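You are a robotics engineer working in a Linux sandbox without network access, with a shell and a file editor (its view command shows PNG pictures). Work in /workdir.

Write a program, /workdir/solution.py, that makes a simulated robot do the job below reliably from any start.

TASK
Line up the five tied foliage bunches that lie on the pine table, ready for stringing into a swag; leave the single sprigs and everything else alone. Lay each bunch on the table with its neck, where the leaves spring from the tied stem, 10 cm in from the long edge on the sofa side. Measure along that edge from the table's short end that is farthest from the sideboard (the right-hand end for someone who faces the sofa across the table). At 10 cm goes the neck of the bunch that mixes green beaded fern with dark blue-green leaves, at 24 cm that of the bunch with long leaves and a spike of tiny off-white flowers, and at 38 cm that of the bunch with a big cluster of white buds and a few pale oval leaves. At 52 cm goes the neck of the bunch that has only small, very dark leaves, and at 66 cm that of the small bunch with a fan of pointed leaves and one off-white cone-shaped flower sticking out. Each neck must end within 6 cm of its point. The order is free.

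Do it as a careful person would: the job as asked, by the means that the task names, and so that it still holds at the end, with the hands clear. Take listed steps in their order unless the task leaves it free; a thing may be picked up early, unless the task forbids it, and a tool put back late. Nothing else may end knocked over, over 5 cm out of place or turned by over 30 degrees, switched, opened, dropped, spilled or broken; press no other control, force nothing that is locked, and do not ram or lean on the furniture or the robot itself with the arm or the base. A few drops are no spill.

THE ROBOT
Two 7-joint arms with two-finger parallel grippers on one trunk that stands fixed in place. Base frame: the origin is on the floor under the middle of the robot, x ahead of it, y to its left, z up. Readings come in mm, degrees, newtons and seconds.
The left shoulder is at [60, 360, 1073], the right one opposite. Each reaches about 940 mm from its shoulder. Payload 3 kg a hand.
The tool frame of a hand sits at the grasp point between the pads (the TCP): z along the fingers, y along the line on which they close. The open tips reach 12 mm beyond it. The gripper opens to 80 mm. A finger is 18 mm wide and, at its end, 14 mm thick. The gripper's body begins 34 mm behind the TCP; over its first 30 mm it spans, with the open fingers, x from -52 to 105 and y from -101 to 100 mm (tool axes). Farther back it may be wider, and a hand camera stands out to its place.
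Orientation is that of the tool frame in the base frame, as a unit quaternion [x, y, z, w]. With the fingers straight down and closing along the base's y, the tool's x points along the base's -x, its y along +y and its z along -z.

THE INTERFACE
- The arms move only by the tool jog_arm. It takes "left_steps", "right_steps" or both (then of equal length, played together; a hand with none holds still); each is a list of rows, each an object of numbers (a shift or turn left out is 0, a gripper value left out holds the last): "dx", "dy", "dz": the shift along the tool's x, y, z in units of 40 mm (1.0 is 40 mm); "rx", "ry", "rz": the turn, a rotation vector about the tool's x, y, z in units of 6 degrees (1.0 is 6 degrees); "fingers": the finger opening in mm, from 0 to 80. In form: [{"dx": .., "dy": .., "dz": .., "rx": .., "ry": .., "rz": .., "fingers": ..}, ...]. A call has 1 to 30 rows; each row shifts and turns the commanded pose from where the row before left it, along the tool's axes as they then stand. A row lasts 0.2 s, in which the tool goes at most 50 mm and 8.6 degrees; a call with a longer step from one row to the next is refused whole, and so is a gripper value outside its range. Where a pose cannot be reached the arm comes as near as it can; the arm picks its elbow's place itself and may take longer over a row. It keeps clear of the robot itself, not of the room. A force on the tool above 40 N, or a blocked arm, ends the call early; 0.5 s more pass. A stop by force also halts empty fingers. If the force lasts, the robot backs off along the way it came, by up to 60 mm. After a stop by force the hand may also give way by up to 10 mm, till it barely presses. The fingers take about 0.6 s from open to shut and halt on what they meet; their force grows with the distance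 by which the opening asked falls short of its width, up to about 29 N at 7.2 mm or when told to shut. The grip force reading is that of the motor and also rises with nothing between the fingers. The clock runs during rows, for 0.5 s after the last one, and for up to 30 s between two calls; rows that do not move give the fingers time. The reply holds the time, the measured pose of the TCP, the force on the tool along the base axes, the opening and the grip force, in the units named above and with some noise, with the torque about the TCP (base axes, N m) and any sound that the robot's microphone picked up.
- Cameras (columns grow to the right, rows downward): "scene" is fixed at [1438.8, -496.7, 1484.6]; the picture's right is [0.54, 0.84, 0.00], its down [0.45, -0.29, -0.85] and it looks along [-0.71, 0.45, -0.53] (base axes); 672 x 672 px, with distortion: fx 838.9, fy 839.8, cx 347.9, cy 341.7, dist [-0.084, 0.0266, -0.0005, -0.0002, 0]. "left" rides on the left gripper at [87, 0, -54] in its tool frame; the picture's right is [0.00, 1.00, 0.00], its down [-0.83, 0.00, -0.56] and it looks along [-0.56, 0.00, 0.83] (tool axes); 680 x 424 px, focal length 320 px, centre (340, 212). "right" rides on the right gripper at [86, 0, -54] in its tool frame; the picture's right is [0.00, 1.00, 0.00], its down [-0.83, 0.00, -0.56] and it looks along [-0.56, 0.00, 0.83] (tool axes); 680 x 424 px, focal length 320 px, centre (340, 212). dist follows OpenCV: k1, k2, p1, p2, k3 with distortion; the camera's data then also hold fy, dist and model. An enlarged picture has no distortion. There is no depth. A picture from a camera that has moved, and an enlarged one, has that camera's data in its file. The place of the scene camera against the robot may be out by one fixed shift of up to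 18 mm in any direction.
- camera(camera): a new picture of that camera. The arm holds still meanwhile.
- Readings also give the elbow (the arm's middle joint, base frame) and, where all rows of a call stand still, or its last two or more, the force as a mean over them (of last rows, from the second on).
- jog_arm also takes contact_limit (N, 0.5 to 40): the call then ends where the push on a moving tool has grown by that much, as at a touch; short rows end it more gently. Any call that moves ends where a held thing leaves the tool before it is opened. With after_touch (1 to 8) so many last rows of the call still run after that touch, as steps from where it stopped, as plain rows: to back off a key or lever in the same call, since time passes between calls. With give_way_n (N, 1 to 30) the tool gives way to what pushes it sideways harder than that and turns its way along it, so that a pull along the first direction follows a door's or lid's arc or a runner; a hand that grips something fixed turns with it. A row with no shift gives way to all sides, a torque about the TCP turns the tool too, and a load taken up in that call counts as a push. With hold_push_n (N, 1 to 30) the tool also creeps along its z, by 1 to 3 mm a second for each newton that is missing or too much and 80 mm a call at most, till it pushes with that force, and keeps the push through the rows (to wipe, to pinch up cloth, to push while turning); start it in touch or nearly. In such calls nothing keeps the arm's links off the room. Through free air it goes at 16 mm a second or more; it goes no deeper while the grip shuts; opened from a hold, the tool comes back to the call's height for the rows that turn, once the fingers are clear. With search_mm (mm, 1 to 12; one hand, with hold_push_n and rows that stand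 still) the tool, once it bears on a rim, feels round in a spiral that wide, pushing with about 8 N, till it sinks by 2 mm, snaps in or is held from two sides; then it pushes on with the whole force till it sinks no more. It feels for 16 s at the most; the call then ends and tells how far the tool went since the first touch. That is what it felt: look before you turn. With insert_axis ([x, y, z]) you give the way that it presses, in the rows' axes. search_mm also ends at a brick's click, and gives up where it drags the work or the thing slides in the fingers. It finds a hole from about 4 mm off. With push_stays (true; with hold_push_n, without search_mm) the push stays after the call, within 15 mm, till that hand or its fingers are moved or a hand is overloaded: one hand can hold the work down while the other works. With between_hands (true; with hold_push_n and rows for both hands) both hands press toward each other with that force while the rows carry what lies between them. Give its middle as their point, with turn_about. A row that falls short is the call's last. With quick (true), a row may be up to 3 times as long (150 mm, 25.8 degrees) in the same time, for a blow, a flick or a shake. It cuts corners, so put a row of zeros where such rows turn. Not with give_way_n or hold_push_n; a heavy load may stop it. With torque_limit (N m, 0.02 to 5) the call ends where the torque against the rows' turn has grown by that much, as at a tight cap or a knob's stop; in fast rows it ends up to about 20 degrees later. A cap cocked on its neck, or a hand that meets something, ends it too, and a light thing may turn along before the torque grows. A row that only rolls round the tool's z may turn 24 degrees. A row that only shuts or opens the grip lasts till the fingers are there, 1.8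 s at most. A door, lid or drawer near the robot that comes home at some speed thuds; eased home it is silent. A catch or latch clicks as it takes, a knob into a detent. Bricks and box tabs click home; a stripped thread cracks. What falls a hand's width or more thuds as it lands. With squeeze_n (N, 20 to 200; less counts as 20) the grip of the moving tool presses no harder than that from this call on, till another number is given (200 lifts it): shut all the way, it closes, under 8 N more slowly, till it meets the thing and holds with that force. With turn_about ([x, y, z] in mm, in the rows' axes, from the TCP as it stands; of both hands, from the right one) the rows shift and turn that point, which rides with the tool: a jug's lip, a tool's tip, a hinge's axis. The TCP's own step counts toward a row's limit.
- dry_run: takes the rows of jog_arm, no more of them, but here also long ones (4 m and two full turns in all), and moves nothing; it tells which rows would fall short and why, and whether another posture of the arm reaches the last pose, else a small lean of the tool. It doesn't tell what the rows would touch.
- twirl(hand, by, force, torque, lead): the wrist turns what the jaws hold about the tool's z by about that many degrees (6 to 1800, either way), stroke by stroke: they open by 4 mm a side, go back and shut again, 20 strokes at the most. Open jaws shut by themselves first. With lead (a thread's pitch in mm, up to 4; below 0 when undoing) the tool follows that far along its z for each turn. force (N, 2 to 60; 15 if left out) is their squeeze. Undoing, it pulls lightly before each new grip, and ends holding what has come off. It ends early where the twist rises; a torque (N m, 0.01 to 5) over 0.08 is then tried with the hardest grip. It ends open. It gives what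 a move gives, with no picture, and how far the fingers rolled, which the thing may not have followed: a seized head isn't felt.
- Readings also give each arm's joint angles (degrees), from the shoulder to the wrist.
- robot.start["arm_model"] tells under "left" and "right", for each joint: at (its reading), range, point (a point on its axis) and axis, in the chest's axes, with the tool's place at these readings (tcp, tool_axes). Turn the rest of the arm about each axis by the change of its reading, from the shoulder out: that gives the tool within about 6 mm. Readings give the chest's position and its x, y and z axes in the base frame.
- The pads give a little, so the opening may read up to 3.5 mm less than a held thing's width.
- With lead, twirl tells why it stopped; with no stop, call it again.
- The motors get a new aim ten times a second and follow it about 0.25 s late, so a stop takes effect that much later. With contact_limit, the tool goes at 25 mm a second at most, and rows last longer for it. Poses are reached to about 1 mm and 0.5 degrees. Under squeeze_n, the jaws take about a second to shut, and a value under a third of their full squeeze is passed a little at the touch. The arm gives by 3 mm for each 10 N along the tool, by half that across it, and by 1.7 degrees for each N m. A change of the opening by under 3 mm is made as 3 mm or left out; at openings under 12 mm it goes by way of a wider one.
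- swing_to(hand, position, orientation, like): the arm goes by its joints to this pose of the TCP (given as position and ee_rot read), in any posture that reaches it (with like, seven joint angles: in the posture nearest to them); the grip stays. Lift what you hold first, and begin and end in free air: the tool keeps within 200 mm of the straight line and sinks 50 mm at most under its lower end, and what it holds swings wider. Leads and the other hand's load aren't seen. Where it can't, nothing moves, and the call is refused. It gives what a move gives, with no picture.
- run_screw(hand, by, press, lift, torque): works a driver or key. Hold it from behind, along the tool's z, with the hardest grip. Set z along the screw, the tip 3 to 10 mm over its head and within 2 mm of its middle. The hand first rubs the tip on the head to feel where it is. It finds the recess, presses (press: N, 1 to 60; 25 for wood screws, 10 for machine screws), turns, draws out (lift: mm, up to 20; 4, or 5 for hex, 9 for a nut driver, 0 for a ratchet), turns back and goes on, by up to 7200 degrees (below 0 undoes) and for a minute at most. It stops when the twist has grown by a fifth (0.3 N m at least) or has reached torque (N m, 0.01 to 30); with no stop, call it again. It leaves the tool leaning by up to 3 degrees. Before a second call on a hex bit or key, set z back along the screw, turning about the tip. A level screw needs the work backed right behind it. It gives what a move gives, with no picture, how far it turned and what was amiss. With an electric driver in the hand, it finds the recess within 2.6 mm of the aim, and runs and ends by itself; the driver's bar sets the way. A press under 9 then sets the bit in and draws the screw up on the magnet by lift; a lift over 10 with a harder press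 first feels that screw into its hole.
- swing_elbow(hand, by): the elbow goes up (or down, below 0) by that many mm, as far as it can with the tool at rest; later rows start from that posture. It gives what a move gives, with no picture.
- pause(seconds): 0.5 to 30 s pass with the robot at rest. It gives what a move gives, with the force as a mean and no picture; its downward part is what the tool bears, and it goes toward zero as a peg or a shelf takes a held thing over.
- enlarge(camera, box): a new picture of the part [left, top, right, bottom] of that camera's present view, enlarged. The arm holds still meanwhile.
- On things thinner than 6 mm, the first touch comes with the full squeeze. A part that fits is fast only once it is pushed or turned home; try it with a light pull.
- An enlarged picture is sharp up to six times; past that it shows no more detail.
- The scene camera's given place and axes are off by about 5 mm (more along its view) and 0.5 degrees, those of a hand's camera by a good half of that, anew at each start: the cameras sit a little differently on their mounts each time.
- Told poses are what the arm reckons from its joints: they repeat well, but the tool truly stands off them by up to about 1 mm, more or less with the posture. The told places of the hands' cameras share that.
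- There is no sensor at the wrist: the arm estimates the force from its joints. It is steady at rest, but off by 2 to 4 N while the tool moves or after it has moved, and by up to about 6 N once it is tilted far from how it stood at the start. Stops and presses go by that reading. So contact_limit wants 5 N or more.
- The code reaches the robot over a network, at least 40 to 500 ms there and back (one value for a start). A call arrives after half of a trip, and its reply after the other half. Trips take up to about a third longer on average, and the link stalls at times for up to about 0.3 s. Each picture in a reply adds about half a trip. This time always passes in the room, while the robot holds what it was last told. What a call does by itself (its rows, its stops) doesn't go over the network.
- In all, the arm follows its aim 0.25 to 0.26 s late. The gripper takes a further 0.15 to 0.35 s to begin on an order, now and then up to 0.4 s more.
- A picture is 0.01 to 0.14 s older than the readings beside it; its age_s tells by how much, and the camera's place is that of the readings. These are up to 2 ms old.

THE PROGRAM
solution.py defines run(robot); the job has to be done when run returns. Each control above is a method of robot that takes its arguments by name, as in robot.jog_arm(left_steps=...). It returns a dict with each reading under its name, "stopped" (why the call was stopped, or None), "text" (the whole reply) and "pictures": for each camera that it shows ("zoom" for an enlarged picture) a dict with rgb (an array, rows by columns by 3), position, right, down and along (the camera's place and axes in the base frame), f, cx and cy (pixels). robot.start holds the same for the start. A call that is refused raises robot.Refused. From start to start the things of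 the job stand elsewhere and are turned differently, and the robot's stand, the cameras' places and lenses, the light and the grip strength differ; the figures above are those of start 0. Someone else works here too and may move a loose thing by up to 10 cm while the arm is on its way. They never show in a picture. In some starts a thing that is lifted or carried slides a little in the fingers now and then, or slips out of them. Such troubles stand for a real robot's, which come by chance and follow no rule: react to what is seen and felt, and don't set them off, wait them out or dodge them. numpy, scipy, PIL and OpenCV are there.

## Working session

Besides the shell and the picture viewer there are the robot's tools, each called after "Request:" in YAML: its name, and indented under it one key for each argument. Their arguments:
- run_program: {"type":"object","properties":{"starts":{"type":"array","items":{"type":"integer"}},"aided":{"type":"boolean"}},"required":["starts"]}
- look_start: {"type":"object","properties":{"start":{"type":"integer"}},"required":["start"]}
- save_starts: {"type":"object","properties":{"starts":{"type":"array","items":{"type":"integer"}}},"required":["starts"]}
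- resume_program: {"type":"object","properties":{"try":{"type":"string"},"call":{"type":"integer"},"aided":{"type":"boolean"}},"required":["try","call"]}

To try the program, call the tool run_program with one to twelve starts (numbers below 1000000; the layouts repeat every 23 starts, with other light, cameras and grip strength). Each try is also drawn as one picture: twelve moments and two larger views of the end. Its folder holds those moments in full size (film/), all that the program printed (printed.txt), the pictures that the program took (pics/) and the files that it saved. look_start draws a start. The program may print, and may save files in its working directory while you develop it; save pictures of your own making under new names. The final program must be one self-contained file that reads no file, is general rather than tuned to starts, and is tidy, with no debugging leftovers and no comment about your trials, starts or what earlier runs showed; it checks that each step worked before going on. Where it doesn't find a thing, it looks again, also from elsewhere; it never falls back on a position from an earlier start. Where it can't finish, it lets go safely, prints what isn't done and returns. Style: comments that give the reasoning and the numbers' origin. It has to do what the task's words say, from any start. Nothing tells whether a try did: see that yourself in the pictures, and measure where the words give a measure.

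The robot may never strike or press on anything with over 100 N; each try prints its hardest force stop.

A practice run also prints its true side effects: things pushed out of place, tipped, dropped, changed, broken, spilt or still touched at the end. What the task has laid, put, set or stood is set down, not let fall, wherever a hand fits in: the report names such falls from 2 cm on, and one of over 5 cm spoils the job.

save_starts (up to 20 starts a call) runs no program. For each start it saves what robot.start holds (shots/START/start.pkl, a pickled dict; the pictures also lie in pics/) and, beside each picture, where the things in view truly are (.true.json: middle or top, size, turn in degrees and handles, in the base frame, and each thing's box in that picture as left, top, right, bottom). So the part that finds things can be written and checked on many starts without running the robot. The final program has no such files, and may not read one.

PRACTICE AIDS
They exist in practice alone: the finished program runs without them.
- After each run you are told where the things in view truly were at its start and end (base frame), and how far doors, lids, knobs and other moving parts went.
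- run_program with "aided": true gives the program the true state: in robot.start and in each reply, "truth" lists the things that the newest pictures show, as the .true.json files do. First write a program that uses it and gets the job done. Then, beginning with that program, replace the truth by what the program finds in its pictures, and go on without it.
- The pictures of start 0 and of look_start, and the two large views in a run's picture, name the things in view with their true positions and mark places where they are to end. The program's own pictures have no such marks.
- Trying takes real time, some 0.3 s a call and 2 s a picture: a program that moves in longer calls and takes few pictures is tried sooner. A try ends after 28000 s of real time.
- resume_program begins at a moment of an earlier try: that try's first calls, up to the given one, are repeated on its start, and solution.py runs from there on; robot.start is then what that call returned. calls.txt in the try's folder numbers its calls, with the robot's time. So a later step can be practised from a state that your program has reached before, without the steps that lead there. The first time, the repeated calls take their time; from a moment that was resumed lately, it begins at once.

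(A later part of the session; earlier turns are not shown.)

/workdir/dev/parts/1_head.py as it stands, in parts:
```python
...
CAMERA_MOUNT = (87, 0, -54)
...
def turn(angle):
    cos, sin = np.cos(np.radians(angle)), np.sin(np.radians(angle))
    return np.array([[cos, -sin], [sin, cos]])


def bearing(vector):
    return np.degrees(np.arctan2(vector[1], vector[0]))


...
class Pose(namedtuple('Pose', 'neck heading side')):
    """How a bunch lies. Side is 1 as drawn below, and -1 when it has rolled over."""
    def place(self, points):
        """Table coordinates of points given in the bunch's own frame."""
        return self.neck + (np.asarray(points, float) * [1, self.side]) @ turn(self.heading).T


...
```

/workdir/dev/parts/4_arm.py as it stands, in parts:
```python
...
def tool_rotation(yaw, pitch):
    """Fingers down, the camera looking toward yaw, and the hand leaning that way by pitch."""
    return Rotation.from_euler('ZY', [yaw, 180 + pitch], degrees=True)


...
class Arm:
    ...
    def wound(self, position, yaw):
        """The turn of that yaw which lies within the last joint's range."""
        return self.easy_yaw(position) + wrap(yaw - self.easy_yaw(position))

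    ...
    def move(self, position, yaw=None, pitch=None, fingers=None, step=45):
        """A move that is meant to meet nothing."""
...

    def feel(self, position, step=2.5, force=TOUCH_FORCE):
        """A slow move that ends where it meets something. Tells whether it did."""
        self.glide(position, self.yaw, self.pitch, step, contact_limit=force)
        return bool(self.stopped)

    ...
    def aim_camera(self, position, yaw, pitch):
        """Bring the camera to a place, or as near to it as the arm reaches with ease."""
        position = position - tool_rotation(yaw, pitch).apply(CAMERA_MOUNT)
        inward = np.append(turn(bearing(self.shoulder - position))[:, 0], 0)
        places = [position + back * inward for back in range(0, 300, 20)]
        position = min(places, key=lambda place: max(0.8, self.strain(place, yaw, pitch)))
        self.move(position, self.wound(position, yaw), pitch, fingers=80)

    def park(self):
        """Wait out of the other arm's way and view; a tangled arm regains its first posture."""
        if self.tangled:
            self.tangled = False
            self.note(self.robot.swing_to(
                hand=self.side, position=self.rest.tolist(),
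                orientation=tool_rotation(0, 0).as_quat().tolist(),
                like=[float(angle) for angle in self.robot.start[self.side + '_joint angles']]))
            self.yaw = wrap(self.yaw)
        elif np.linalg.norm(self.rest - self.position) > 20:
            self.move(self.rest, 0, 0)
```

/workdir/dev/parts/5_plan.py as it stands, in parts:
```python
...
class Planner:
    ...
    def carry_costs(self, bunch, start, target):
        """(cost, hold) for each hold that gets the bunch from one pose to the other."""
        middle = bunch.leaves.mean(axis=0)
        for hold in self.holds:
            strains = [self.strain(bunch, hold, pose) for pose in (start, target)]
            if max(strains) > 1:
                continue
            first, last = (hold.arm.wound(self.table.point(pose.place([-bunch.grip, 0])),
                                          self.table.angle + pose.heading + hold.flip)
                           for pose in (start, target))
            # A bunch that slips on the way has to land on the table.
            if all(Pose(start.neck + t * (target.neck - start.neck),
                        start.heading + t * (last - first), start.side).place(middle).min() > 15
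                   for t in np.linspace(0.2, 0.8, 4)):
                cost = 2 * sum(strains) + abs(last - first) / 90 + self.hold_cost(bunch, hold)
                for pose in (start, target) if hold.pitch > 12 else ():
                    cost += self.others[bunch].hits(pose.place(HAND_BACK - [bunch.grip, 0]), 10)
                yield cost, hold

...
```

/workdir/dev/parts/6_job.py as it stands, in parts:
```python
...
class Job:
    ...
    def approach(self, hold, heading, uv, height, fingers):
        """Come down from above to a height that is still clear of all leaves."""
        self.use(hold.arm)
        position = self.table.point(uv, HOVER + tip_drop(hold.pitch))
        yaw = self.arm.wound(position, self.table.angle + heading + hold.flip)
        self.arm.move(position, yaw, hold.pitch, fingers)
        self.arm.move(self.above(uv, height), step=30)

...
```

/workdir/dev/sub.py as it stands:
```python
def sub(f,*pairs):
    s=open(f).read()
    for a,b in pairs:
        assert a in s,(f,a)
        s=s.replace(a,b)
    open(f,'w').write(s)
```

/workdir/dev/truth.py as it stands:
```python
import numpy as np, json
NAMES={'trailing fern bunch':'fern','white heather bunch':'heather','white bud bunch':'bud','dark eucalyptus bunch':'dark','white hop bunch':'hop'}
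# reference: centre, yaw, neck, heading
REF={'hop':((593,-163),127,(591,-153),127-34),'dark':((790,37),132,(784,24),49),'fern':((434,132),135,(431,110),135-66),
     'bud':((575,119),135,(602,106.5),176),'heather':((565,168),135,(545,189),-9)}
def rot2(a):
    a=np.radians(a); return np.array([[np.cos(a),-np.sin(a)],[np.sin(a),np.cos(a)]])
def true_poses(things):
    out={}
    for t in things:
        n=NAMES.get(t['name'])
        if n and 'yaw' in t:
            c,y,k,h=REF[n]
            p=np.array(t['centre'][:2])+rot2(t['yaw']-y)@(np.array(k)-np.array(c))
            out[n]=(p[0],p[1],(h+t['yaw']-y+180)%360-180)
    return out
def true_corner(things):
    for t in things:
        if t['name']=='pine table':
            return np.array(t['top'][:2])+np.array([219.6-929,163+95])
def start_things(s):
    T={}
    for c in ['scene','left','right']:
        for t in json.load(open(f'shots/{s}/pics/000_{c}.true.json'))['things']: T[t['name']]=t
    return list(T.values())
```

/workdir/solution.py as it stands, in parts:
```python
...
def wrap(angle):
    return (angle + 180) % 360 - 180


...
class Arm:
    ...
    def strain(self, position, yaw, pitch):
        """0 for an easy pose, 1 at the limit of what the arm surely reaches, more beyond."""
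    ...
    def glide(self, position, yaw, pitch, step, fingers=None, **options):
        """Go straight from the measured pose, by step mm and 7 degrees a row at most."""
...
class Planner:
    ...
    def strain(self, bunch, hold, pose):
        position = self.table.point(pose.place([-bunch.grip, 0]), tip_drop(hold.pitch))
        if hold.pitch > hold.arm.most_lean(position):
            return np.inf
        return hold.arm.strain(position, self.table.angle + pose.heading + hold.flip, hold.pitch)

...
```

```bash
cd /workdir && cat dev/parts/3_vision.py && cat dev/wrap.py && cat dev/build.sh
```

```text
# ---------------------------------------------------------------- seeing

def colour_code(rgb):
    """Brightness, greenness and blueness of each pixel, as logarithms against the pine's.

    Taking the table in the same picture as the reference cancels exposure and colour cast, and
    the two colour ratios hardly change in a shadow or on the dark joints between planks.
    """
    red, green, blue = np.log(rgb.astype(np.float32) + 8).transpose(2, 0, 1)
    code = np.dstack([green, green - red, blue - green])
    # Pine is warm (greenness about -0.25), the floor is redder and the rug is grey.
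    pine = (code[..., 1] > -0.42) & (code[..., 1] < -0.08) & (code[..., 2] < -0.15)
    if pine.mean() < 0.02:
        raise Trouble('the table is not in the picture')
    return code - np.median(code[pine], axis=0)


def project(picture, points):
    """Column, row and depth of base-frame points in a picture."""
    rays = points - picture['position']
    depth = np.maximum(rays @ picture['along'], 1.0)
    return (picture['cx'] + picture['f'] * (rays @ picture['right']) / depth,
            picture['cy'] + picture['f'] * (rays @ picture['down']) / depth, depth)


def rectify(picture, points):
    """The colour code at a grid of base-frame points, and which of them the picture shows."""
    cols, rows, _ = project(picture, points)
    height, width = picture['rgb'].shape[:2]
    shown = (cols > 1) & (cols < width - 1) & (rows > 1) & (rows < height - 1)
    # OpenCV counts from the middle of the first pixel, the camera data from its corner.
    cols, rows = (np.clip(x - 0.5, -1, width).astype(np.float32) for x in (cols, rows))
    return cv2.remap(colour_code(picture['rgb']), cols, rows, cv2.INTER_LINEAR), shown


def disc(diameter):
    return cv2.getStructuringElement(cv2.MORPH_ELLIPSE, (diameter, diameter))


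def blur(image, sigma):
    return cv2.GaussianBlur(image.astype(np.float32), (0, 0), sigma)


def sight_corner(picture):
    """The ray to the table's corner and the direction of its sofa edge, or None.

    The robot stands at the corner that the task measures from. Going along the sofa edge from
    there the table lies on the left, which tells that edge from the short end.
    """
    code = cv2.blur(colour_code(picture['rgb'])[:FINGER_ROW], (3, 3))
    pine = (np.abs(code[..., 1]) < 0.11) & (np.abs(code[..., 2]) < 0.2) & (code[..., 0] > -0.8)
    pine = cv2.morphologyEx(pine.astype(np.uint8), cv2.MORPH_OPEN, disc(7))
    pine = cv2.morphologyEx(pine, cv2.MORPH_CLOSE, disc(5))
    contours = cv2.findContours(pine, cv2.RETR_EXTERNAL, cv2.CHAIN_APPROX_NONE)[0]
    if not contours:
        return None
    outline = max(contours, key=cv2.contourArea)[:, 0]
    outline = outline[((outline > 3) & (outline < np.array(pine.shape[::-1]) - 4)).all(axis=1)]
    if len(outline) < 200:
        return None
    # The outline on a level plane, f below the camera: one unit is about one pixel.
    rays = (np.outer(outline[:, 0] + 0.5 - picture['cx'], picture['right'])
            + np.outer(outline[:, 1] + 0.5 - picture['cy'], picture['down'])
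            + picture['f'] * picture['along'])
    flat = rays[:, :2] * (picture['f'] / -rays[:, 2:])

    def edges(angle):
        """How well two square edges at this angle fit the outline, and where they meet."""
        uv = flat @ turn(angle)
        on_edge = np.exp(-(uv - np.percentile(uv, 6, axis=0)) ** 2 / 4) + 1e-9
        return on_edge.sum(axis=0), np.average(uv, axis=0, weights=on_edge)

    angle = max(np.arange(-180, 180, 0.1), key=lambda a: edges(a)[0].prod())
    support, corner = edges(angle)
    if support.min() < 40:      # Each edge should show over a hand's width at least.
        return None
    return np.append(turn(angle) @ corner / picture['f'], -1), angle


def triangulate_table(sightings):
    """The table from two sightings of its corner, or None if they don't agree."""
    (eye_a, ray_a, angle_a), (eye_b, ray_b, angle_b) = sightings
    depths = np.linalg.lstsq(np.column_stack([ray_a, -ray_b]), eye_b - eye_a, rcond=None)[0]
    ends = np.array([eye_a + depths[0] * ray_a, eye_b + depths[1] * ray_b])
    if np.linalg.norm(ends[0] - ends[1]) > 8 or abs(wrap(angle_a - angle_b)) > 2:
        return None
    corner = ends.mean(axis=0)
    return Table(corner[:2], angle_a + wrap(angle_b - angle_a) / 2, corner[2])


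def fingertip_pixel(picture):
    """Where the middle between the two fingertips' front edges shows over bare pine."""
    left, top, right, bottom = 220, 265, 460, 350
    code = cv2.blur(colour_code(picture['rgb']), (3, 3))[top:bottom, left:right]
    grey = (code[..., 1] + code[..., 2] > 0.3).astype(np.uint8)     # Fingers have about 0.6.
    grey = cv2.morphologyEx(grey, cv2.MORPH_OPEN, np.ones((9, 9)))
    tips = []
    middle = grey.shape[1] // 2
    for start, half in ((0, grey[:, :middle]), (middle, grey[:, middle:])):
        edge = np.argmax(half.sum(axis=1) > 25)     # A fingertip is about 45 px wide.
        cols = np.nonzero(half[edge + 3:edge + 15])[1]
        if edge == 0 or not 30 < len(cols) / 12 < 65:
            return None
        tips.append((left + start + cols.mean() + 0.5, top + edge))
    return np.mean(tips, axis=0)


class Evidence:
    """Layers of scores on a grid over the table, against which patterns are fitted."""

    def __init__(self, layers, low, step):
        self.layers, self.low, self.step = np.array(layers, np.float32), np.array(low), step

    def cells(self, points):
        cols, rows = np.moveaxis(np.rint((points - self.low) / self.step).astype(int), -1, 0)
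        return rows.clip(0, self.layers.shape[1] - 1), cols.clip(0, self.layers.shape[2] - 1)

    def rate(self, pattern, necks, heading, side):
        """The pattern's score for each of the necks."""
        rows, cols = self.cells(necks[:, None] + Pose(0, heading, side).place(pattern.points))
        return self.layers[pattern.layers, rows, cols] @ pattern.weights

    def refine(self, pattern, pose, shift, turns):
        """The best score and pose within a shift of the given pose and with one of the turns."""
        necks = pose.neck + patch((-shift, -shift), (shift, shift), self.step)
        scores = np.array([self.rate(pattern, necks, pose.heading + t, pose.side) for t in turns])
        t, n = np.unravel_index(scores.argmax(), scores.shape)
        return scores[t, n], Pose(necks[n], wrap(pose.heading + turns[t]), pose.side)


class Survey:
    """The bunches (poses) and the other loose things (litter) that some pictures show."""

    LOW, HIGH = (-60, -60), (900, 660)      # All of the table that an arm can reach.
    FINE = 1.25                             # About one pixel; twine still shows at that.
    FOUND = 0.22                            # A bunch scores 0.5 to 0.9, a wrong one under 0.2.

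    def __init__(self, table, pictures):
        """Where pictures overlap, the later one counts."""
        self.uv = grid(self.LOW, self.HIGH, self.FINE)
        self.code = np.zeros(self.uv.shape[:2] + (3,), np.float32)
        self.seen = np.zeros(self.uv.shape[:2], bool)
        for picture in pictures:
            code, shown = rectify(picture, table.point(self.uv, LEAF_HEIGHT))
            self.code[shown] = code[shown]
            self.seen |= shown
        # Beyond the edges the grey rug would pass for white flowers.
        self.seen &= (self.uv > 15).all(axis=-1)
        self.scores = {}
        self.poses = self.find_bunches()
        self.litter = self.find_litter()

    def leaf_evidence(self):
        """A layer for each leaf colour: 1 on that colour, -1 on pine; and one for pine."""
        code = blur(self.code, 0.7)
        leafy = np.clip((code[..., 1] - 0.1) / 0.12, 0, 1)      # Pine stays under 0.1.
        misfit = np.array([(((code - colour) / COLOUR_SPREAD) ** 2).sum(axis=-1)
                           for colour in LEAF_COLOURS.values()])
        share = np.exp((misfit.min(axis=0) - misfit) / 4)
        layers = [*(leafy * share / share.sum(axis=0) - (1 - leafy)), 1 - 2 * leafy]
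        return Evidence([blur(layer * self.seen, 1.5)[::2, ::2] for layer in layers],
                        self.LOW, 2 * self.FINE)

    def rough_poses(self, evidence, bunch):
        """The most promising poses from a search in steps of 10 mm and 10 degrees."""
        points, layers, weights = (part[::5] for part in bunch.foliage)
        middle = bunch.leaves.mean(axis=0)
        leafy = blur(evidence.layers[-1] < 0, 6)[::4, ::4] > 0.25
        spots = self.uv[::8, ::8][leafy]
        found = []
        for heading, side in product(range(-180, 180, 10), (1, -1)) if len(spots) else ():
            necks = spots - Pose(0, heading, side).place(middle)
            scores = evidence.rate(Pattern(points, layers, weights), necks, heading, side)
            found += [(scores[n], Pose(necks[n], heading, side)) for n in scores.argsort()[-2:]]
        distinct = []
        for _, pose in sorted(found, key=lambda item: -item[0]):
            if not any(pose.side == other.side and abs(wrap(pose.heading - other.heading)) < 25
                       and np.linalg.norm(pose.neck - other.neck) < 40 for other in distinct):
                distinct.append(pose)
        return distinct[:8]

    def find_bunches(self):
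        """Fit all five. Whichever explains the most foliage takes it away from the others."""
        evidence = self.leaf_evidence()
        options = []
        for bunch in BUNCHES:
            for pose in self.rough_poses(evidence, bunch):
                pose = evidence.refine(bunch.foliage, pose, 12.5, range(-9, 10, 3))[1]
                options.append((bunch, evidence.refine(bunch.foliage, pose, 5, range(-2, 3))[1]))
        poses = {}
        while options:
            scores = [evidence.rate(bunch.foliage, pose.neck[None], *pose[1:])[0]
                      for bunch, pose in options]
            # A bunch seldom rolls over, so that reading has to be clearly the better one.
            best = np.argmax([score * len(bunch.leaves) * (1 if pose.side > 0 else 0.9)
                              for score, (bunch, pose) in zip(scores, options)])
            bunch, pose = options[best]
            options = [option for option in options if option[0] is not bunch]
            self.scores[bunch] = scores[best]
            if scores[best] > self.FOUND:
                poses[bunch] = pose
                taken = np.zeros(evidence.layers.shape[1:], np.uint8)
                taken[evidence.cells(pose.place(bunch.leaves))] = 1
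                evidence.layers[:, cv2.dilate(taken, disc(3)) > 0] = 0
        return poses

    def find_litter(self):
        """Points on whatever is neither pine nor a bunch: twine, sprigs, tools."""
        bright, green = blur(self.code[..., 0], 0.8), blur(self.code[..., 1], 0.8)
        # Twine is a thin line, less red than pine and, unlike a joint, no darker.
        twine = ((cv2.morphologyEx(green, cv2.MORPH_TOPHAT, disc(7)) > 0.045)
                 & (bright > blur(bright, 3) - 0.02))
        marked = (twine | (np.abs(green) > 0.2)) & self.seen & (self.uv > 30).all(axis=-1)
        bunches = Crowd(*(pose.place(bunch.body) for bunch, pose in self.poses.items()))
        marked[marked] = bunches.gaps(self.uv[marked]) > 14
        _, labels, stats, _ = cv2.connectedComponentsWithStats(marked.astype(np.uint8))
        long_enough = np.hypot(stats[:, 2], stats[:, 3]) * self.FINE > 12       # Not just grain.
        return self.uv[marked & long_enough[labels]][::3]


def stem_pattern(bunch):
    """Layer 0: the stem with nothing beside it or past its tip. Layer 1: the wire loop."""
    stem, loop = bunch.stem, bunch.loop
    along = np.arange(1 - stem.length, -3.0)
    flank = np.interp(along, (-stem.length, 0), (stem.width / 2, stem.width)) / 2 + 2
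    tip = patch((0.5 - stem.length, -0.5), (3.5 - stem.length, 0.5), 1)
    angles = np.radians(np.arange(-120, 121, 10))       # The part that stands off the stem.
    ring = np.column_stack([loop.radius * np.sin(angles), np.copysign(6, loop.y) * np.cos(angles)])
    parts = [(np.column_stack([along, 0 * along]), 0, 0.4),
             (np.column_stack([along, flank]), 0, -0.2),
             (np.column_stack([along, -flank]), 0, -0.2),
             (tip, 0, 0.3), (tip - [4.5, 0], 0, -0.3),
             (loop[:2] + ring, 1, 0.4), (loop[:2] + 0.4 * ring, 1, -0.4)]
    return Pattern(np.vstack([points for points, _, _ in parts]),
                   np.concatenate([[layer] * len(points) for points, layer, _ in parts]),
                   np.concatenate([[weight / len(points)] * len(points)
                                   for points, _, weight in parts]))


def fit_stem(table, picture, bunch, pose):
    """Score (about 1 at best) and pose of a bunch from its stem and loop in a close-up."""
    step, low = 0.5, pose.neck - 85
    uv = grid(low, pose.neck + 85, step)
    # Even the twine wrap is greener than pine, by about 0.12; a shadow is not.
    green = blur(rectify(picture, table.point(uv, bunch.stem.height))[0][..., 1], 1)
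    stem = (cv2.morphologyEx(green, cv2.MORPH_TOPHAT, disc(51)) - 0.045) / 0.07
    bright = blur(rectify(picture, table.point(uv, bunch.loop.height))[0][..., 0], 0.8)
    wire = cv2.morphologyEx(bright, cv2.MORPH_BLACKHAT, disc(7)) / 0.25
    evidence = Evidence([blur(stem.clip(0, 1), 1.2), blur(wire.clip(0, 1), 1.5)], low, step)
    # The survey is good to about 10 mm and 5 degrees, but may mistake the side of a slim bunch.
    return max((evidence.refine(stem_pattern(bunch), pose._replace(side=side), 20, range(-9, 10, 3))
                for side in (1, -1)), key=lambda fit: fit[0])




# ---- dev only
import pickle as _pk
_run=run
def run(robot):
    log=[('',robot.start)]; T={}; st={'tag':''}
    NM=dict(zip(BUNCHES,('fern','heather','bud','dark','hop')))
    class P:
        start=robot.start; Refused=robot.Refused
        def __getattr__(s,k):
            def f(**a):
                r=getattr(robot,k)(**a)
                if 'truth' in r: T.update(true_poses(r['truth']))
                if k in('camera','enlarge'): log.append((st['tag'],r))
                return r
            return f
    def err(t,b,p):
        if NM[b] not in T: return ''
        q=T[NM[b]]; e=(p.neck-t.coordinates(np.array(q)))@turn(q[2]-t.angle); return '(%.1f %.1f %d%s)'%(*e,wrap(p.heading+t.angle-q[2]),'' if p.side>0 else 'M')
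    g=globals(); fs=g['fit_stem']; meta=[]
    def fit(t,pic,b,pose):
        s,p=fs(t,pic,b,pose); print('   fit %.2f'%s,err(t,b,pose),err(t,b,p),end=''); meta.append(('fit',len(log)-1,NM[b],dict(pic,rgb=None),vars(t).copy(),tuple(pose),T.get(NM[b]))); return s,p
    g['fit_stem']=fit
    lr=Job.look_round; gr=Job.grasp; ca=Job.calibrate; cy=Job.carry; ft=Job.find_table
    def look(s):
        st['tag']='survey'; n=len(log); lr(s); st['tag']='other'; v=s.survey
        meta.append(('survey',n,len(log),s.arm.camera_shift,vars(s.table).copy(),dict(T)))
        bad=[b for b in BUNCHES if b not in v.poses or v.scores[b]<.36 or (NM[b] in T and (v.poses[b].side<0 or np.linalg.norm(v.poses[b].neck-s.table.coordinates(np.array(T[NM[b]])))>11))]
        if bad: print('   survey',*['%s %.2f %s'%(NM[b],v.scores.get(b,0),err(s.table,b,v.poses[b]) if b in v.poses else 'MISS') for b in bad])
    def grasp(s,b,h):
        try: return gr(s,b,h)
        finally: print(' f%d p%d h%.1f w%.1f'%(h.flip,h.pitch,s.height(),s.arm.opening))
    def cal(s,a):
        t=s.table.top; ca(s,a); print('   cal',a.side,a.camera_shift.round(1),'%.1f %.1f'%(t,s.table.top),s.table.corner.round(),round(s.table.angle,1))
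    Job.look_round=look; Job.grasp=grasp; Job.calibrate=cal
    try: _run(P())
    finally: _pk.dump((log,meta),open('log2.pkl','wb'))
#!/bin/sh
cd /workdir
cat dev/parts/[0-9]*.py > dev/final.py
if [ "$1" = dev ]; then cat dev/final.py dev/truth.py dev/wrap.py > solution.py; else cp dev/final.py solution.py; fi
python3 -m py_compile solution.py
```

```bash
cd /workdir && ls runs | tail -8 && ls runs/014_* && for d in runs/014_*; do echo $d; sed -n 1,200p $d/calls.txt | cut -c1-170 | tail -60 | head -30; done
```

```text
011_start6
011_start9
012_start14
012_start17
013_start3
013_start8
014_start3
014_start8
runs/014_start3:
calls.txt
film
film.png
log2.pkl
pics
printed.txt
solution.py

runs/014_start8:
calls.txt
film
film.png
log2.pkl
pics
printed.txt
solution.py
runs/014_start3
141 253.3 s enlarge
142 259.5 s jog_arm
143 261.1 s jog_arm
144 262.1 s jog_arm
145 266.6 s swing_to
146 270.8 s jog_arm
147 271.1 s enlarge
148 271.6 s enlarge
149 273.4 s jog_arm
150 273.7 s enlarge
151 274.2 s enlarge
152 280.2 s jog_arm
153 281.4 s jog_arm
154 282.4 s jog_arm
155 286.9 s swing_to
156 291.0 s jog_arm
157 291.4 s enlarge
158 291.9 s enlarge
159 293.6 s jog_arm
160 294.0 s enlarge
161 294.5 s enlarge
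162 300.3 s jog_arm
163 301.4 s jog_arm
164 302.5 s jog_arm
165 303.7 s jog_arm
166 308.5 s swing_to
167 312.3 s jog_arm
168 312.6 s enlarge
169 313.1 s enlarge
170 315.2 s jog_arm
runs/014_start8
141 212.4 s enlarge
142 212.5 s enlarge
143 218.7 s jog_arm
144 220.4 s jog_arm
145 225.3 s jog_arm
146 226.4 s jog_arm
147 229.1 s jog_arm
148 232.2 s jog_arm
149 233.1 s jog_arm
150 234.2 s jog_arm
151 240.8 s jog_arm
152 242.3 s jog_arm
153 246.6 s jog_arm
154 248.1 s jog_arm
155 252.7 s swing_to
156 255.9 s jog_arm
157 255.9 s enlarge
158 256.0 s enlarge
159 257.4 s jog_arm
160 257.4 s enlarge
161 257.5 s enlarge
162 267.4 s jog_arm
163 268.3 s jog_arm
164 271.4 s jog_arm
165 272.1 s jog_arm
166 277.2 s swing_to
167 280.9 s jog_arm
168 281.7 s jog_arm
169 281.7 s enlarge
170 281.8 s enlarge
```

```bash
cd /workdir && tail -40 runs/014_start3/printed.txt | cut -c1-200; sed -n 100,146p runs/014_start3/calls.txt; cat dev/ev.py; cat dev/t6.py
```

```text
  That did not work: the left arm fell short of its aim
   survey hop 0.78 (4.7 12.7 -3)
Carry: dark leaf bunch, left arm
 f180 p18 h306.6 w24.1
  That did not work: the left arm fell short of its aim
   survey hop 0.78 (4.7 12.7 -3)
Carry: dark leaf bunch, left arm
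 f180 p24 h313.8 w23.5
  That did not work: the left arm fell short of its aim
Carry: dark leaf bunch, left arm
 f180 p30 h316.7 w24.1
  That did not work: the left arm fell short of its aim
Carry: dark leaf bunch, left arm
 f180 p18 h312.5 w24.1
  That did not work: the left arm fell short of its aim
   survey hop 0.77 (4.7 12.7 -3)
Carry: dark leaf bunch, left arm
 f180 p24 h316.0 w23.5
  That did not work: the left arm fell short of its aim
   survey hop 0.77 (4.6 10.2 -2)
Carry: dark leaf bunch, left arm
 f180 p30 h315.6 w24.4
  That did not work: the left arm fell short of its aim
   survey hop 0.78 (4.7 12.7 -3)
Carry: dark leaf bunch, left arm
 f180 p18 h296.1 w24.1
  That did not work: the left arm fell short of its aim
   survey hop 0.77 (4.7 12.7 -3)
Carry: dark leaf bunch, left arm
 f180 p24 h313.5 w23.5
  That did not work: the left arm fell short of its aim
   survey hop 0.76 (4.6 10.2 -2)
Carry: dark leaf bunch, left arm
 f180 p30 h316.8 w23.5
  That did not work: the left arm fell short of its aim
Done: the neck of the fern bunch is 2 mm from its point
Done: the neck of the flower spike bunch is 2 mm from its point
Done: the neck of the white bud bunch is 6 mm from its point
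NOT DONE: the neck of the dark leaf bunch is 293 mm from its point
Done: the neck of the cone flower bunch is 9 mm from its point
100 180.7 s jog_arm
101 181.0 s enlarge
102 181.5 s enlarge
103 183.4 s jog_arm
104 183.8 s enlarge
105 184.2 s enlarge
106 190.2 s jog_arm
107 191.8 s jog_arm
108 192.2 s camera
109 194.1 s jog_arm
110 195.1 s jog_arm
111 199.9 s jog_arm
112 200.9 s jog_arm
113 202.2 s jog_arm
114 203.6 s jog_arm
115 205.4 s jog_arm
116 207.4 s jog_arm
117 210.5 s jog_arm
118 211.9 s jog_arm
119 213.1 s jog_arm
120 214.6 s jog_arm
121 215.8 s jog_arm
122 218.0 s jog_arm
123 218.4 s enlarge
124 218.9 s enlarge
125 220.8 s jog_arm
126 221.1 s enlarge
127 221.6 s enlarge
128 230.5 s jog_arm
129 233.4 s jog_arm
130 234.8 s jog_arm
131 240.7 s jog_arm
132 241.7 s jog_arm
133 242.0 s camera
134 243.4 s jog_arm
135 244.7 s jog_arm
136 249.1 s jog_arm
137 249.4 s enlarge
138 249.9 s enlarge
139 252.5 s jog_arm
140 252.8 s enlarge
141 253.3 s enlarge
142 259.5 s jog_arm
143 261.1 s jog_arm
144 262.1 s jog_arm
145 266.6 s swing_to
146 270.8 s jog_arm
import pickle,sys,time,glob,numpy as np,cv2
sys.path.insert(0,'dev')
from truth import *
exec(''.join(open(f).read() for f in sorted(glob.glob('dev/parts/[0-9]*.py'))))
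NM=dict(zip(('fern','heather','bud','dark','hop'),BUNCHES))
def pic(r): return list(r['pictures'].values())[0]
def load(run): return pickle.load(open(f'runs/{run}/log.pkl','rb'))
def ttable(log): return Table(true_corner(log[0][1]['truth']),-45,720)
def tpose(t,p): return Pose(t.coordinates(np.array(p)),wrap(p[2]-t.angle),1)
exec(open('dev/ev.py').read())
import motion
assert np.allclose(tool_rotation(40,20).as_matrix(),motion.tool_rotation(40,20).as_matrix())
class R: pass
tw=np.vstack([np.linspace(a,b,20) for a,b in (((323,13),(388,55)),((388,55),(398,138)),((398,138),(352,171)),((536,268),(586,293)))])
for s in range(23):
    r=R(); r.start=pickle.load(open(f'shots/{s}/start.pkl','rb')); th=start_things(s); t=Table(true_corner(th),-45,720)
    sv=R(); sv.poses={NM[n]:tpose(t,p) for n,p in true_poses(th).items()}; sv.litter=tw
    arms=[Arm(r,'left'),Arm(r,'right')]; arm=arms[0]; tried=Counter(); o=[]; t0=time.time(); inv={v:k for k,v in NM.items()}
    for i in range(15):
        pl=Planner(t,sv,arms,arm,tried); m=pl.next_move()
        if m is None: break
        tried.update([(m.bunch,type(m)),(m.bunch,m.hold)]); arm=m.hold.arm; x='%s:%s'%(inv[m.bunch][:2],arm.side[0])
        if type(m) is Carry:
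            sv.poses[m.bunch]=m.target; x+='%s%s'%('F' if m.hold.flip else '',m.hold.pitch or '')
            if (m.target.neck!=m.bunch.goal).any() or m.target.heading!=90: x+='(%d,%d,%d)'%(*m.target.neck,m.target.heading)
        elif type(m) is Sweep:
            x+='SW'; h=sv.poses[NM['heather']]
            if inv[m.bunch]=='bud': sv.poses[NM['heather']]=h._replace(heading=h.heading+13)
        else:
            p=sv.poses[m.bunch]; x+='DR(%d,%d)'%tuple(m.end-m.start); sv.poses[m.bunch]=p._replace(neck=p.neck+.75*(m.end-m.start))
        o.append(x)
    print(s,' '.join(o),'' if not pl.waiting else 'LEFT','%.0fs'%(time.time()-t0))
```

```bash
cd /workdir && cat > dev/dbg1.py <<'EOF'

def run(robot):
    arm=Arm(robot,'left'); arm.yaw=45+wrap(arm.yaw-45)
    def show(r):
        print(np.round(arm.position),round(arm.yaw),round(arm.pitch),'J',np.round(r['left_joint angles']).astype(int),'el',np.round(r['left_elbow']).astype(int),'s%.2f'%arm.strain(arm.position,arm.yaw,arm.pitch))
    show(robot.start)
    tgt=np.array([870.,40,720+135]); y1=-190; p1=24
    p0,y0,q0=arm.position.copy(),arm.yaw,arm.pitch
    for t in np.linspace(0,1,11)[1:]:
        last={}
        class P:
            def jog_arm(s,**a):
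                last['r']=robot.jog_arm(**a); return last['r']
        arm.robot=P()
        arm.glide(p0+t*(tgt-p0),y0+t*(y1-y0),q0+t*(p1-q0),45)
        show(last['r'])
    print(last['r']['text'][:600])
EOF
cat dev/parts/[0-9]*.py dev/dbg1.py > solution.py
```

```text
(no output)
```

Request:
resume_program:
  try: "014_start3"
  call: 141
  aided: true

```text
start 3: the program ran to its end; ended at 266 s after 10 calls; force stops 0; side effects: none; picture: runs/015_start3/film.png
truly, at the start (base frame, mm): white hop bunch middle [687.0, -202.0, 725.0], turned 170.0 degrees; pine table top [1000.0, -165.0, 720.0], turned 135.0 degrees; dark eucalyptus bunch middle [875.0, 52.0, 734.0], turned 76.0 degrees; white bud bunch middle [645.0, 49.0, 729.0], turned 135.0 degrees; trailing fern bunch middle [504.0, 62.0, 724.0], turned 135.0 degrees; white heather bunch middle [636.0, 97.0, 727.0], turned 135.0 degrees; dark eucalyptus spray of the trailing fern bunch middle [510.0, 137.0, 732.0], turned to 1.3 degrees (shut 0.0, open 30.0); bead fern spray of the trailing fern bunch middle [545.0, 130.0, 728.0], turned to -0.4 degrees (shut 0.0, open 30.0); main spray of the trailing fern bunch middle [564.0, 140.0, 724.0], turned to 1.3 degrees (shut 0.0, open 30.0); white hop spray of the white hop bunch middle [603.0, -168.0, 732.0], turned to -0.6 degrees (shut 0.0, open 30.0); sage leaf spray of the white bud bunch middle [610.0, 80.0, 736.0], turned to 0.4 degrees (shut 0.0, open 30.0); main spray of the white bud bunch middle [553.0, 65.0, 731.0], turned to 3.7 degrees (shut 0.0, open 30.0); leaf rosette of the white heather bunch middle [649.0, 89.0, 730.0], turned to -0.8 degrees (shut 0.0, open 30.0); white bud spray of the white bud bunch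 middle [599.0, 32.0, 738.0], turned to -4.8 degrees (shut 0.0, open 30.0); willow leaf spray of the white hop bunch middle [661.0, -149.0, 730.0], turned to -0.4 degrees (shut 0.0, open 30.0); main spray of the white hop bunch middle [668.0, -150.0, 725.0], turned to 0.5 degrees (shut 0.0, open 30.0)
truly, at the end (base frame, mm): white hop bunch middle [827.0, -319.0, 725.0], turned 82.0 degrees; pine table top [1000.0, -165.0, 720.0], turned 135.0 degrees; dark eucalyptus bunch middle [875.0, 52.0, 734.0], turned 76.0 degrees; white bud bunch middle [660.0, -98.0, 727.0], turned 6.0 degrees; trailing fern bunch middle [443.0, 106.0, 724.0], turned 120.0 degrees; white heather bunch middle [562.0, -12.0, 727.0], turned -171.0 degrees; white bud spray of the white bud bunch middle [678.0, -53.0, 740.0], turned to -4.7 degrees (shut 0.0, open 30.0); sage leaf spray of the white bud bunch middle [708.0, -91.0, 733.0], turned to -0.7 degrees (shut 0.0, open 30.0); main spray of the white bud bunch middle [731.0, -37.0, 731.0], turned to 1.5 degrees (shut 0.0, open 30.0); main spray of the white heather bunch middle [647.0, 33.0, 729.0], turned to -0.3 degrees (shut 0.0, open 30.0); leaf rosette of the white heather bunch middle [576.0, -7.0, 730.0], turned to -1.2 degrees (shut 0.0, open 30.0); willow leaf spray of the white heather bunch middle [613.0, 55.0, 728.0], turned to -0.2 degrees (shut 0.0, open 30.0); short piece of twine middle [619.0, -113.0, 721.0]; twine offcut middle [887.0, -102.0, 721.0]; main spray of the trailing fern bunch middle [520.0, 167.0, 724.0], turned to 1.3 degrees (shut 0.0, open 30.0); dark eucalyptus spray of the dark eucalyptus bunch middle [919.0, 40.0, 736.0], turned to -2.0 degrees (shut 0.0, open 30.0)
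truly, parts that move: dark eucalyptus spray of the trailing fern bunch turns from 0 (shut) to 30 (open) degrees: 1.3 at the start, -1.7 to 2.6 on the way, 1.3 at the end; bead fern spray of the trailing fern bunch turns from 0 (shut) to 30 (open) degrees: -0.4 at the start, -2.8 to -0 on the way, -0.4 at the end; main spray of the trailing fern bunch turns from 0 (shut) to 30 (open) degrees: 1.3 at the start, -4.4 to 1.7 on the way, 1.3 at the end; white hop spray of the white hop bunch turns from 0 (shut) to 30 (open) degrees: -0.6 at the start, -2.3 to -0.6 on the way, -1.1 at the end; sage leaf spray of the white bud bunch turns from 0 (shut) to 30 (open) degrees: 0.4 at the start, -0.7 to 1.1 on the way, -0.7 at the end; main spray of the white bud bunch turns from 0 (shut) to 30 (open) degrees: 3.7 at the start, -0.9 to 3.7 on the way, 1.5 at the end; leaf rosette of the white heather bunch turns from 0 (shut) to 30 (open) degrees: -0.8 at the start, -2.4 to -0.8 on the way, -1.2 at the end; white bud spray of the white bud bunch turns from 0 (shut) to 30 (open) degrees: -4.8 at the start, -4.8 to -3.5 on the way, -4.7 at the end
[ 648.  -56. 1074.] 46 25 J [33 38 -7 63 28 87 69] el [ 284  226 1270] s0.57
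[ 666.  -48. 1055.] 25 25 J [ 28  60  -2  27  23 108  56] el [ 338  214 1161] s1.34
[ 666.  -47. 1054.] 24 25 J [ 28  60   0  27  20 108  55] el [ 339  213 1159] s1.33
[ 665.  -46. 1052.] 23 25 J [ 26  58   7  30  14 106  56] el [ 337  216 1169] s1.31
[ 665.  -45. 1052.] 22 25 J [ 26  59   7  30  14 106  55] el [ 337  216 1168] s1.32
[ 665.  -45. 1050.] 22 25 J [ 26  60   7  28  14 108  55] el [ 339  214 1161] s1.33
[ 665.  -44. 1050.] 21 25 J [ 26  61   8  26  13 108  54] el [ 340  213 1155] s1.32
[ 665.  -42. 1048.] 21 25 J [ 25  60   8  28  12 108  53] el [ 339  215 1161] s1.33
[ 664.  -43. 1048.] 20 25 J [ 25  61   9  27  12 108  52] el [ 340  213 1157] s1.35
[ 665.  -41. 1046.] 19 25 J [ 26  62   9  25  12 109  52] el [ 341  212 1150] s1.35
[ 664.  -40. 1045.] 18 25 J [ 25  61   9  27  11 108  51] el [ 340  214 1156] s1.35
t: 265.5
left_position: [664.3, -40.0, 1044.6]
left_ee_rot: [-0.152, 0.965, -0.037, -0.21]
left_force: [0.7, 2.9, 1.4]
left_moment: [-0.16, 0.02, 0.12]
left_grip_width: 79.8
left_finger_force: 0.1
left_joint angles: [25.3, 60.8, 9.1, 26.9, 11.2, 108.5, 50.8]
left_elbow: [340.0, 214.1, 1155.8]
left hand out of reach, approached as far as the arm can: row 1 (row 1: the arm is stretched; short by 9.0 mm and 6.0 degrees)
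right_position: [382.3, -561.3, 1049.5]
right_ee_rot: [-0.002, 1.0, 0.002, -0.002]
right_force: [1.4, -0.3, -0.1]
right_moment: [-0.24, 0.14, 0.01]
right_grip_width: 80.0
right_fi
```

```bash
cd /workdir && cat dev/sub.py && python3 - <<'EOF'
import sys; sys.path.insert(0,'dev')
from sub import sub
sub('dev/parts/4_arm.py',
('''    def feel(self, position, step=2.5''','''    def within_reach(self, position, yaw, pitch):
        """The place itself, or the next one toward the shoulder that the arm reaches with ease."""
        inward = np.append(turn(bearing(self.shoulder - position))[:, 0], 0)
        places = [position + back * inward for back in range(0, 300, 20)]
        return min(places, key=lambda place: max(0.8, self.strain(place, yaw, pitch)))

    def travel(self, position, yaw, pitch, fingers=None):
        """A long move high over the table.

        A leaning hand that swings round carries the wrist out of reach, so it turns upright.
        """
        if abs(yaw - self.yaw) > 20:
            if self.pitch > 3:
                self.move(self.within_reach(self.position, self.yaw, 0), self.yaw, 0)
            if pitch > 3:
                self.move(self.within_reach(position, yaw, 0), yaw, 0, fingers)
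        self.move(position, yaw, pitch, fingers)

    def feel(self, position, step=2.5'''),
('''        position = position - tool_rotation(yaw, pitch).apply(CAMERA_MOUNT)
        inward = np.append(turn(bearing(self.shoulder - position))[:, 0], 0)
        places = [position + back * inward for back in range(0, 300, 20)]
        position = min(places, key=lambda place: max(0.8, self.strain(place, yaw, pitch)))
        self.move(position, self.wound(position, yaw), pitch, fingers=80)
''','''        position = position - tool_rotation(yaw, pitch).apply(CAMERA_MOUNT)
        position = self.within_reach(position, yaw, pitch)
        self.travel(position, self.wound(position, yaw), pitch, fingers=80)
'''),
('''            self.move(self.rest, 0, 0)''','''            self.travel(self.rest, 0, 0)'''))
sub('dev/parts/6_job.py',
('''        self.arm.move(position, yaw, hold.pitch, fingers)''','''        self.arm.travel(position, yaw, hold.pitch, fingers)'''))
sub('dev/parts/5_plan.py',
('''            # A bunch that slips on the way has to land on the table.
            if all(Pose(start.neck + t * (target.neck - start.neck),
                        start.heading + t * (last - first), start.side).place(middle).min() > 15
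                   for t in np.linspace(0.2, 0.8, 4)):
''','''            way = [Pose(start.neck + t * (target.neck - start.neck),
                        start.heading + t * (last - first), start.side)
                   for t in np.linspace(0.2, 0.8, 4)]
            # All of the way has to be in reach, and a bunch that slips has to land on the table.
            if all(self.strain(bunch, hold, pose) <= 1.1 and pose.place(middle).min() > 15
                   for pose in way):
'''))
EOF
python3 dev/t6.py; sh dev/build.sh dev
```

```text
def sub(f,*pairs):
    s=open(f).read()
    for a,b in pairs:
        assert a in s,(f,a)
        s=s.replace(a,b)
    open(f,'w').write(s)
0 ho:r da:lF6 bu:lSW bu:lF fe:lF he:l  0s
1 ho:r da:lF24(508,100,70) bu:lSW bu:lF fe:lF he:l  0s
2 ho:r fe:r(100,100,100) da:lF24 bu:lSW bu:lF he:lF  0s
3 ho:r bu:rSW bu:r6 fe:r he:r da:lF24(460,100,45) da:r  1s
4 ho:r bu:rSW bu:r6 fe:r he:r da:lDR(0,-75) da:r  1s
5 ho:r bu:rSW bu:r6 fe:r he:r da:lDR(0,-75) da:r  0s
6 ho:r da:r bu:rSW bu:r6 fe:r he:r  0s
7 ho:r bu:rSW bu:r fe:r he:r da:l(460,100,45) da:r  1s
8 ho:r bu:rSW bu:r6 fe:r he:r da:lDR(-86,-50) da:lDR(-100,0) da:lF  1s
9 ho:r da:r bu:rSW bu:r6 fe:r he:r  0s
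10 ho:r da:lF24(508,100,70) bu:lSW bu:lF fe:lF he:l  0s
11 ho:r bu:rSW bu:r fe:r he:r da:lDR(-86,-50) da:lDR(-53,-53) da:r  1s
12 ho:r bu:rSW bu:r6 fe:r he:r da:rDR(0,-75) da:r  1s
13 ho:r bu:rSW bu:r fe:r he:r da:lDR(-70,-70) da:r  0s
14 ho:r da:r bu:rSW bu:r fe:r he:r  0s
15 ho:r da:r bu:rSW bu:r fe:r he:r  0s
16 ho:r da:r bu:rSW bu:r6 fe:r he:r  0s
17 ho:r da:r fe:r(100,100,100) bu:rSW bu:r6 he:r  0s
18 ho:r da:lF24(508,100,70) bu:lSW bu:lF he:l fe:lF  1s
19 ho:r bu:rSW bu:r fe:r he:r da:lDR(-50,-86) da:lDR(-72,-19) da:r  1s
20 ho:r da:lF24(508,100,70) bu:lSW bu:lF fe:lF he:l  1s
21 ho:r da:r bu:rSW bu:r6 fe:r he:r  0s
22 ho:r bu:rSW bu:r6 fe:r he:r da:lDR(-100,0) da:l  1s
```

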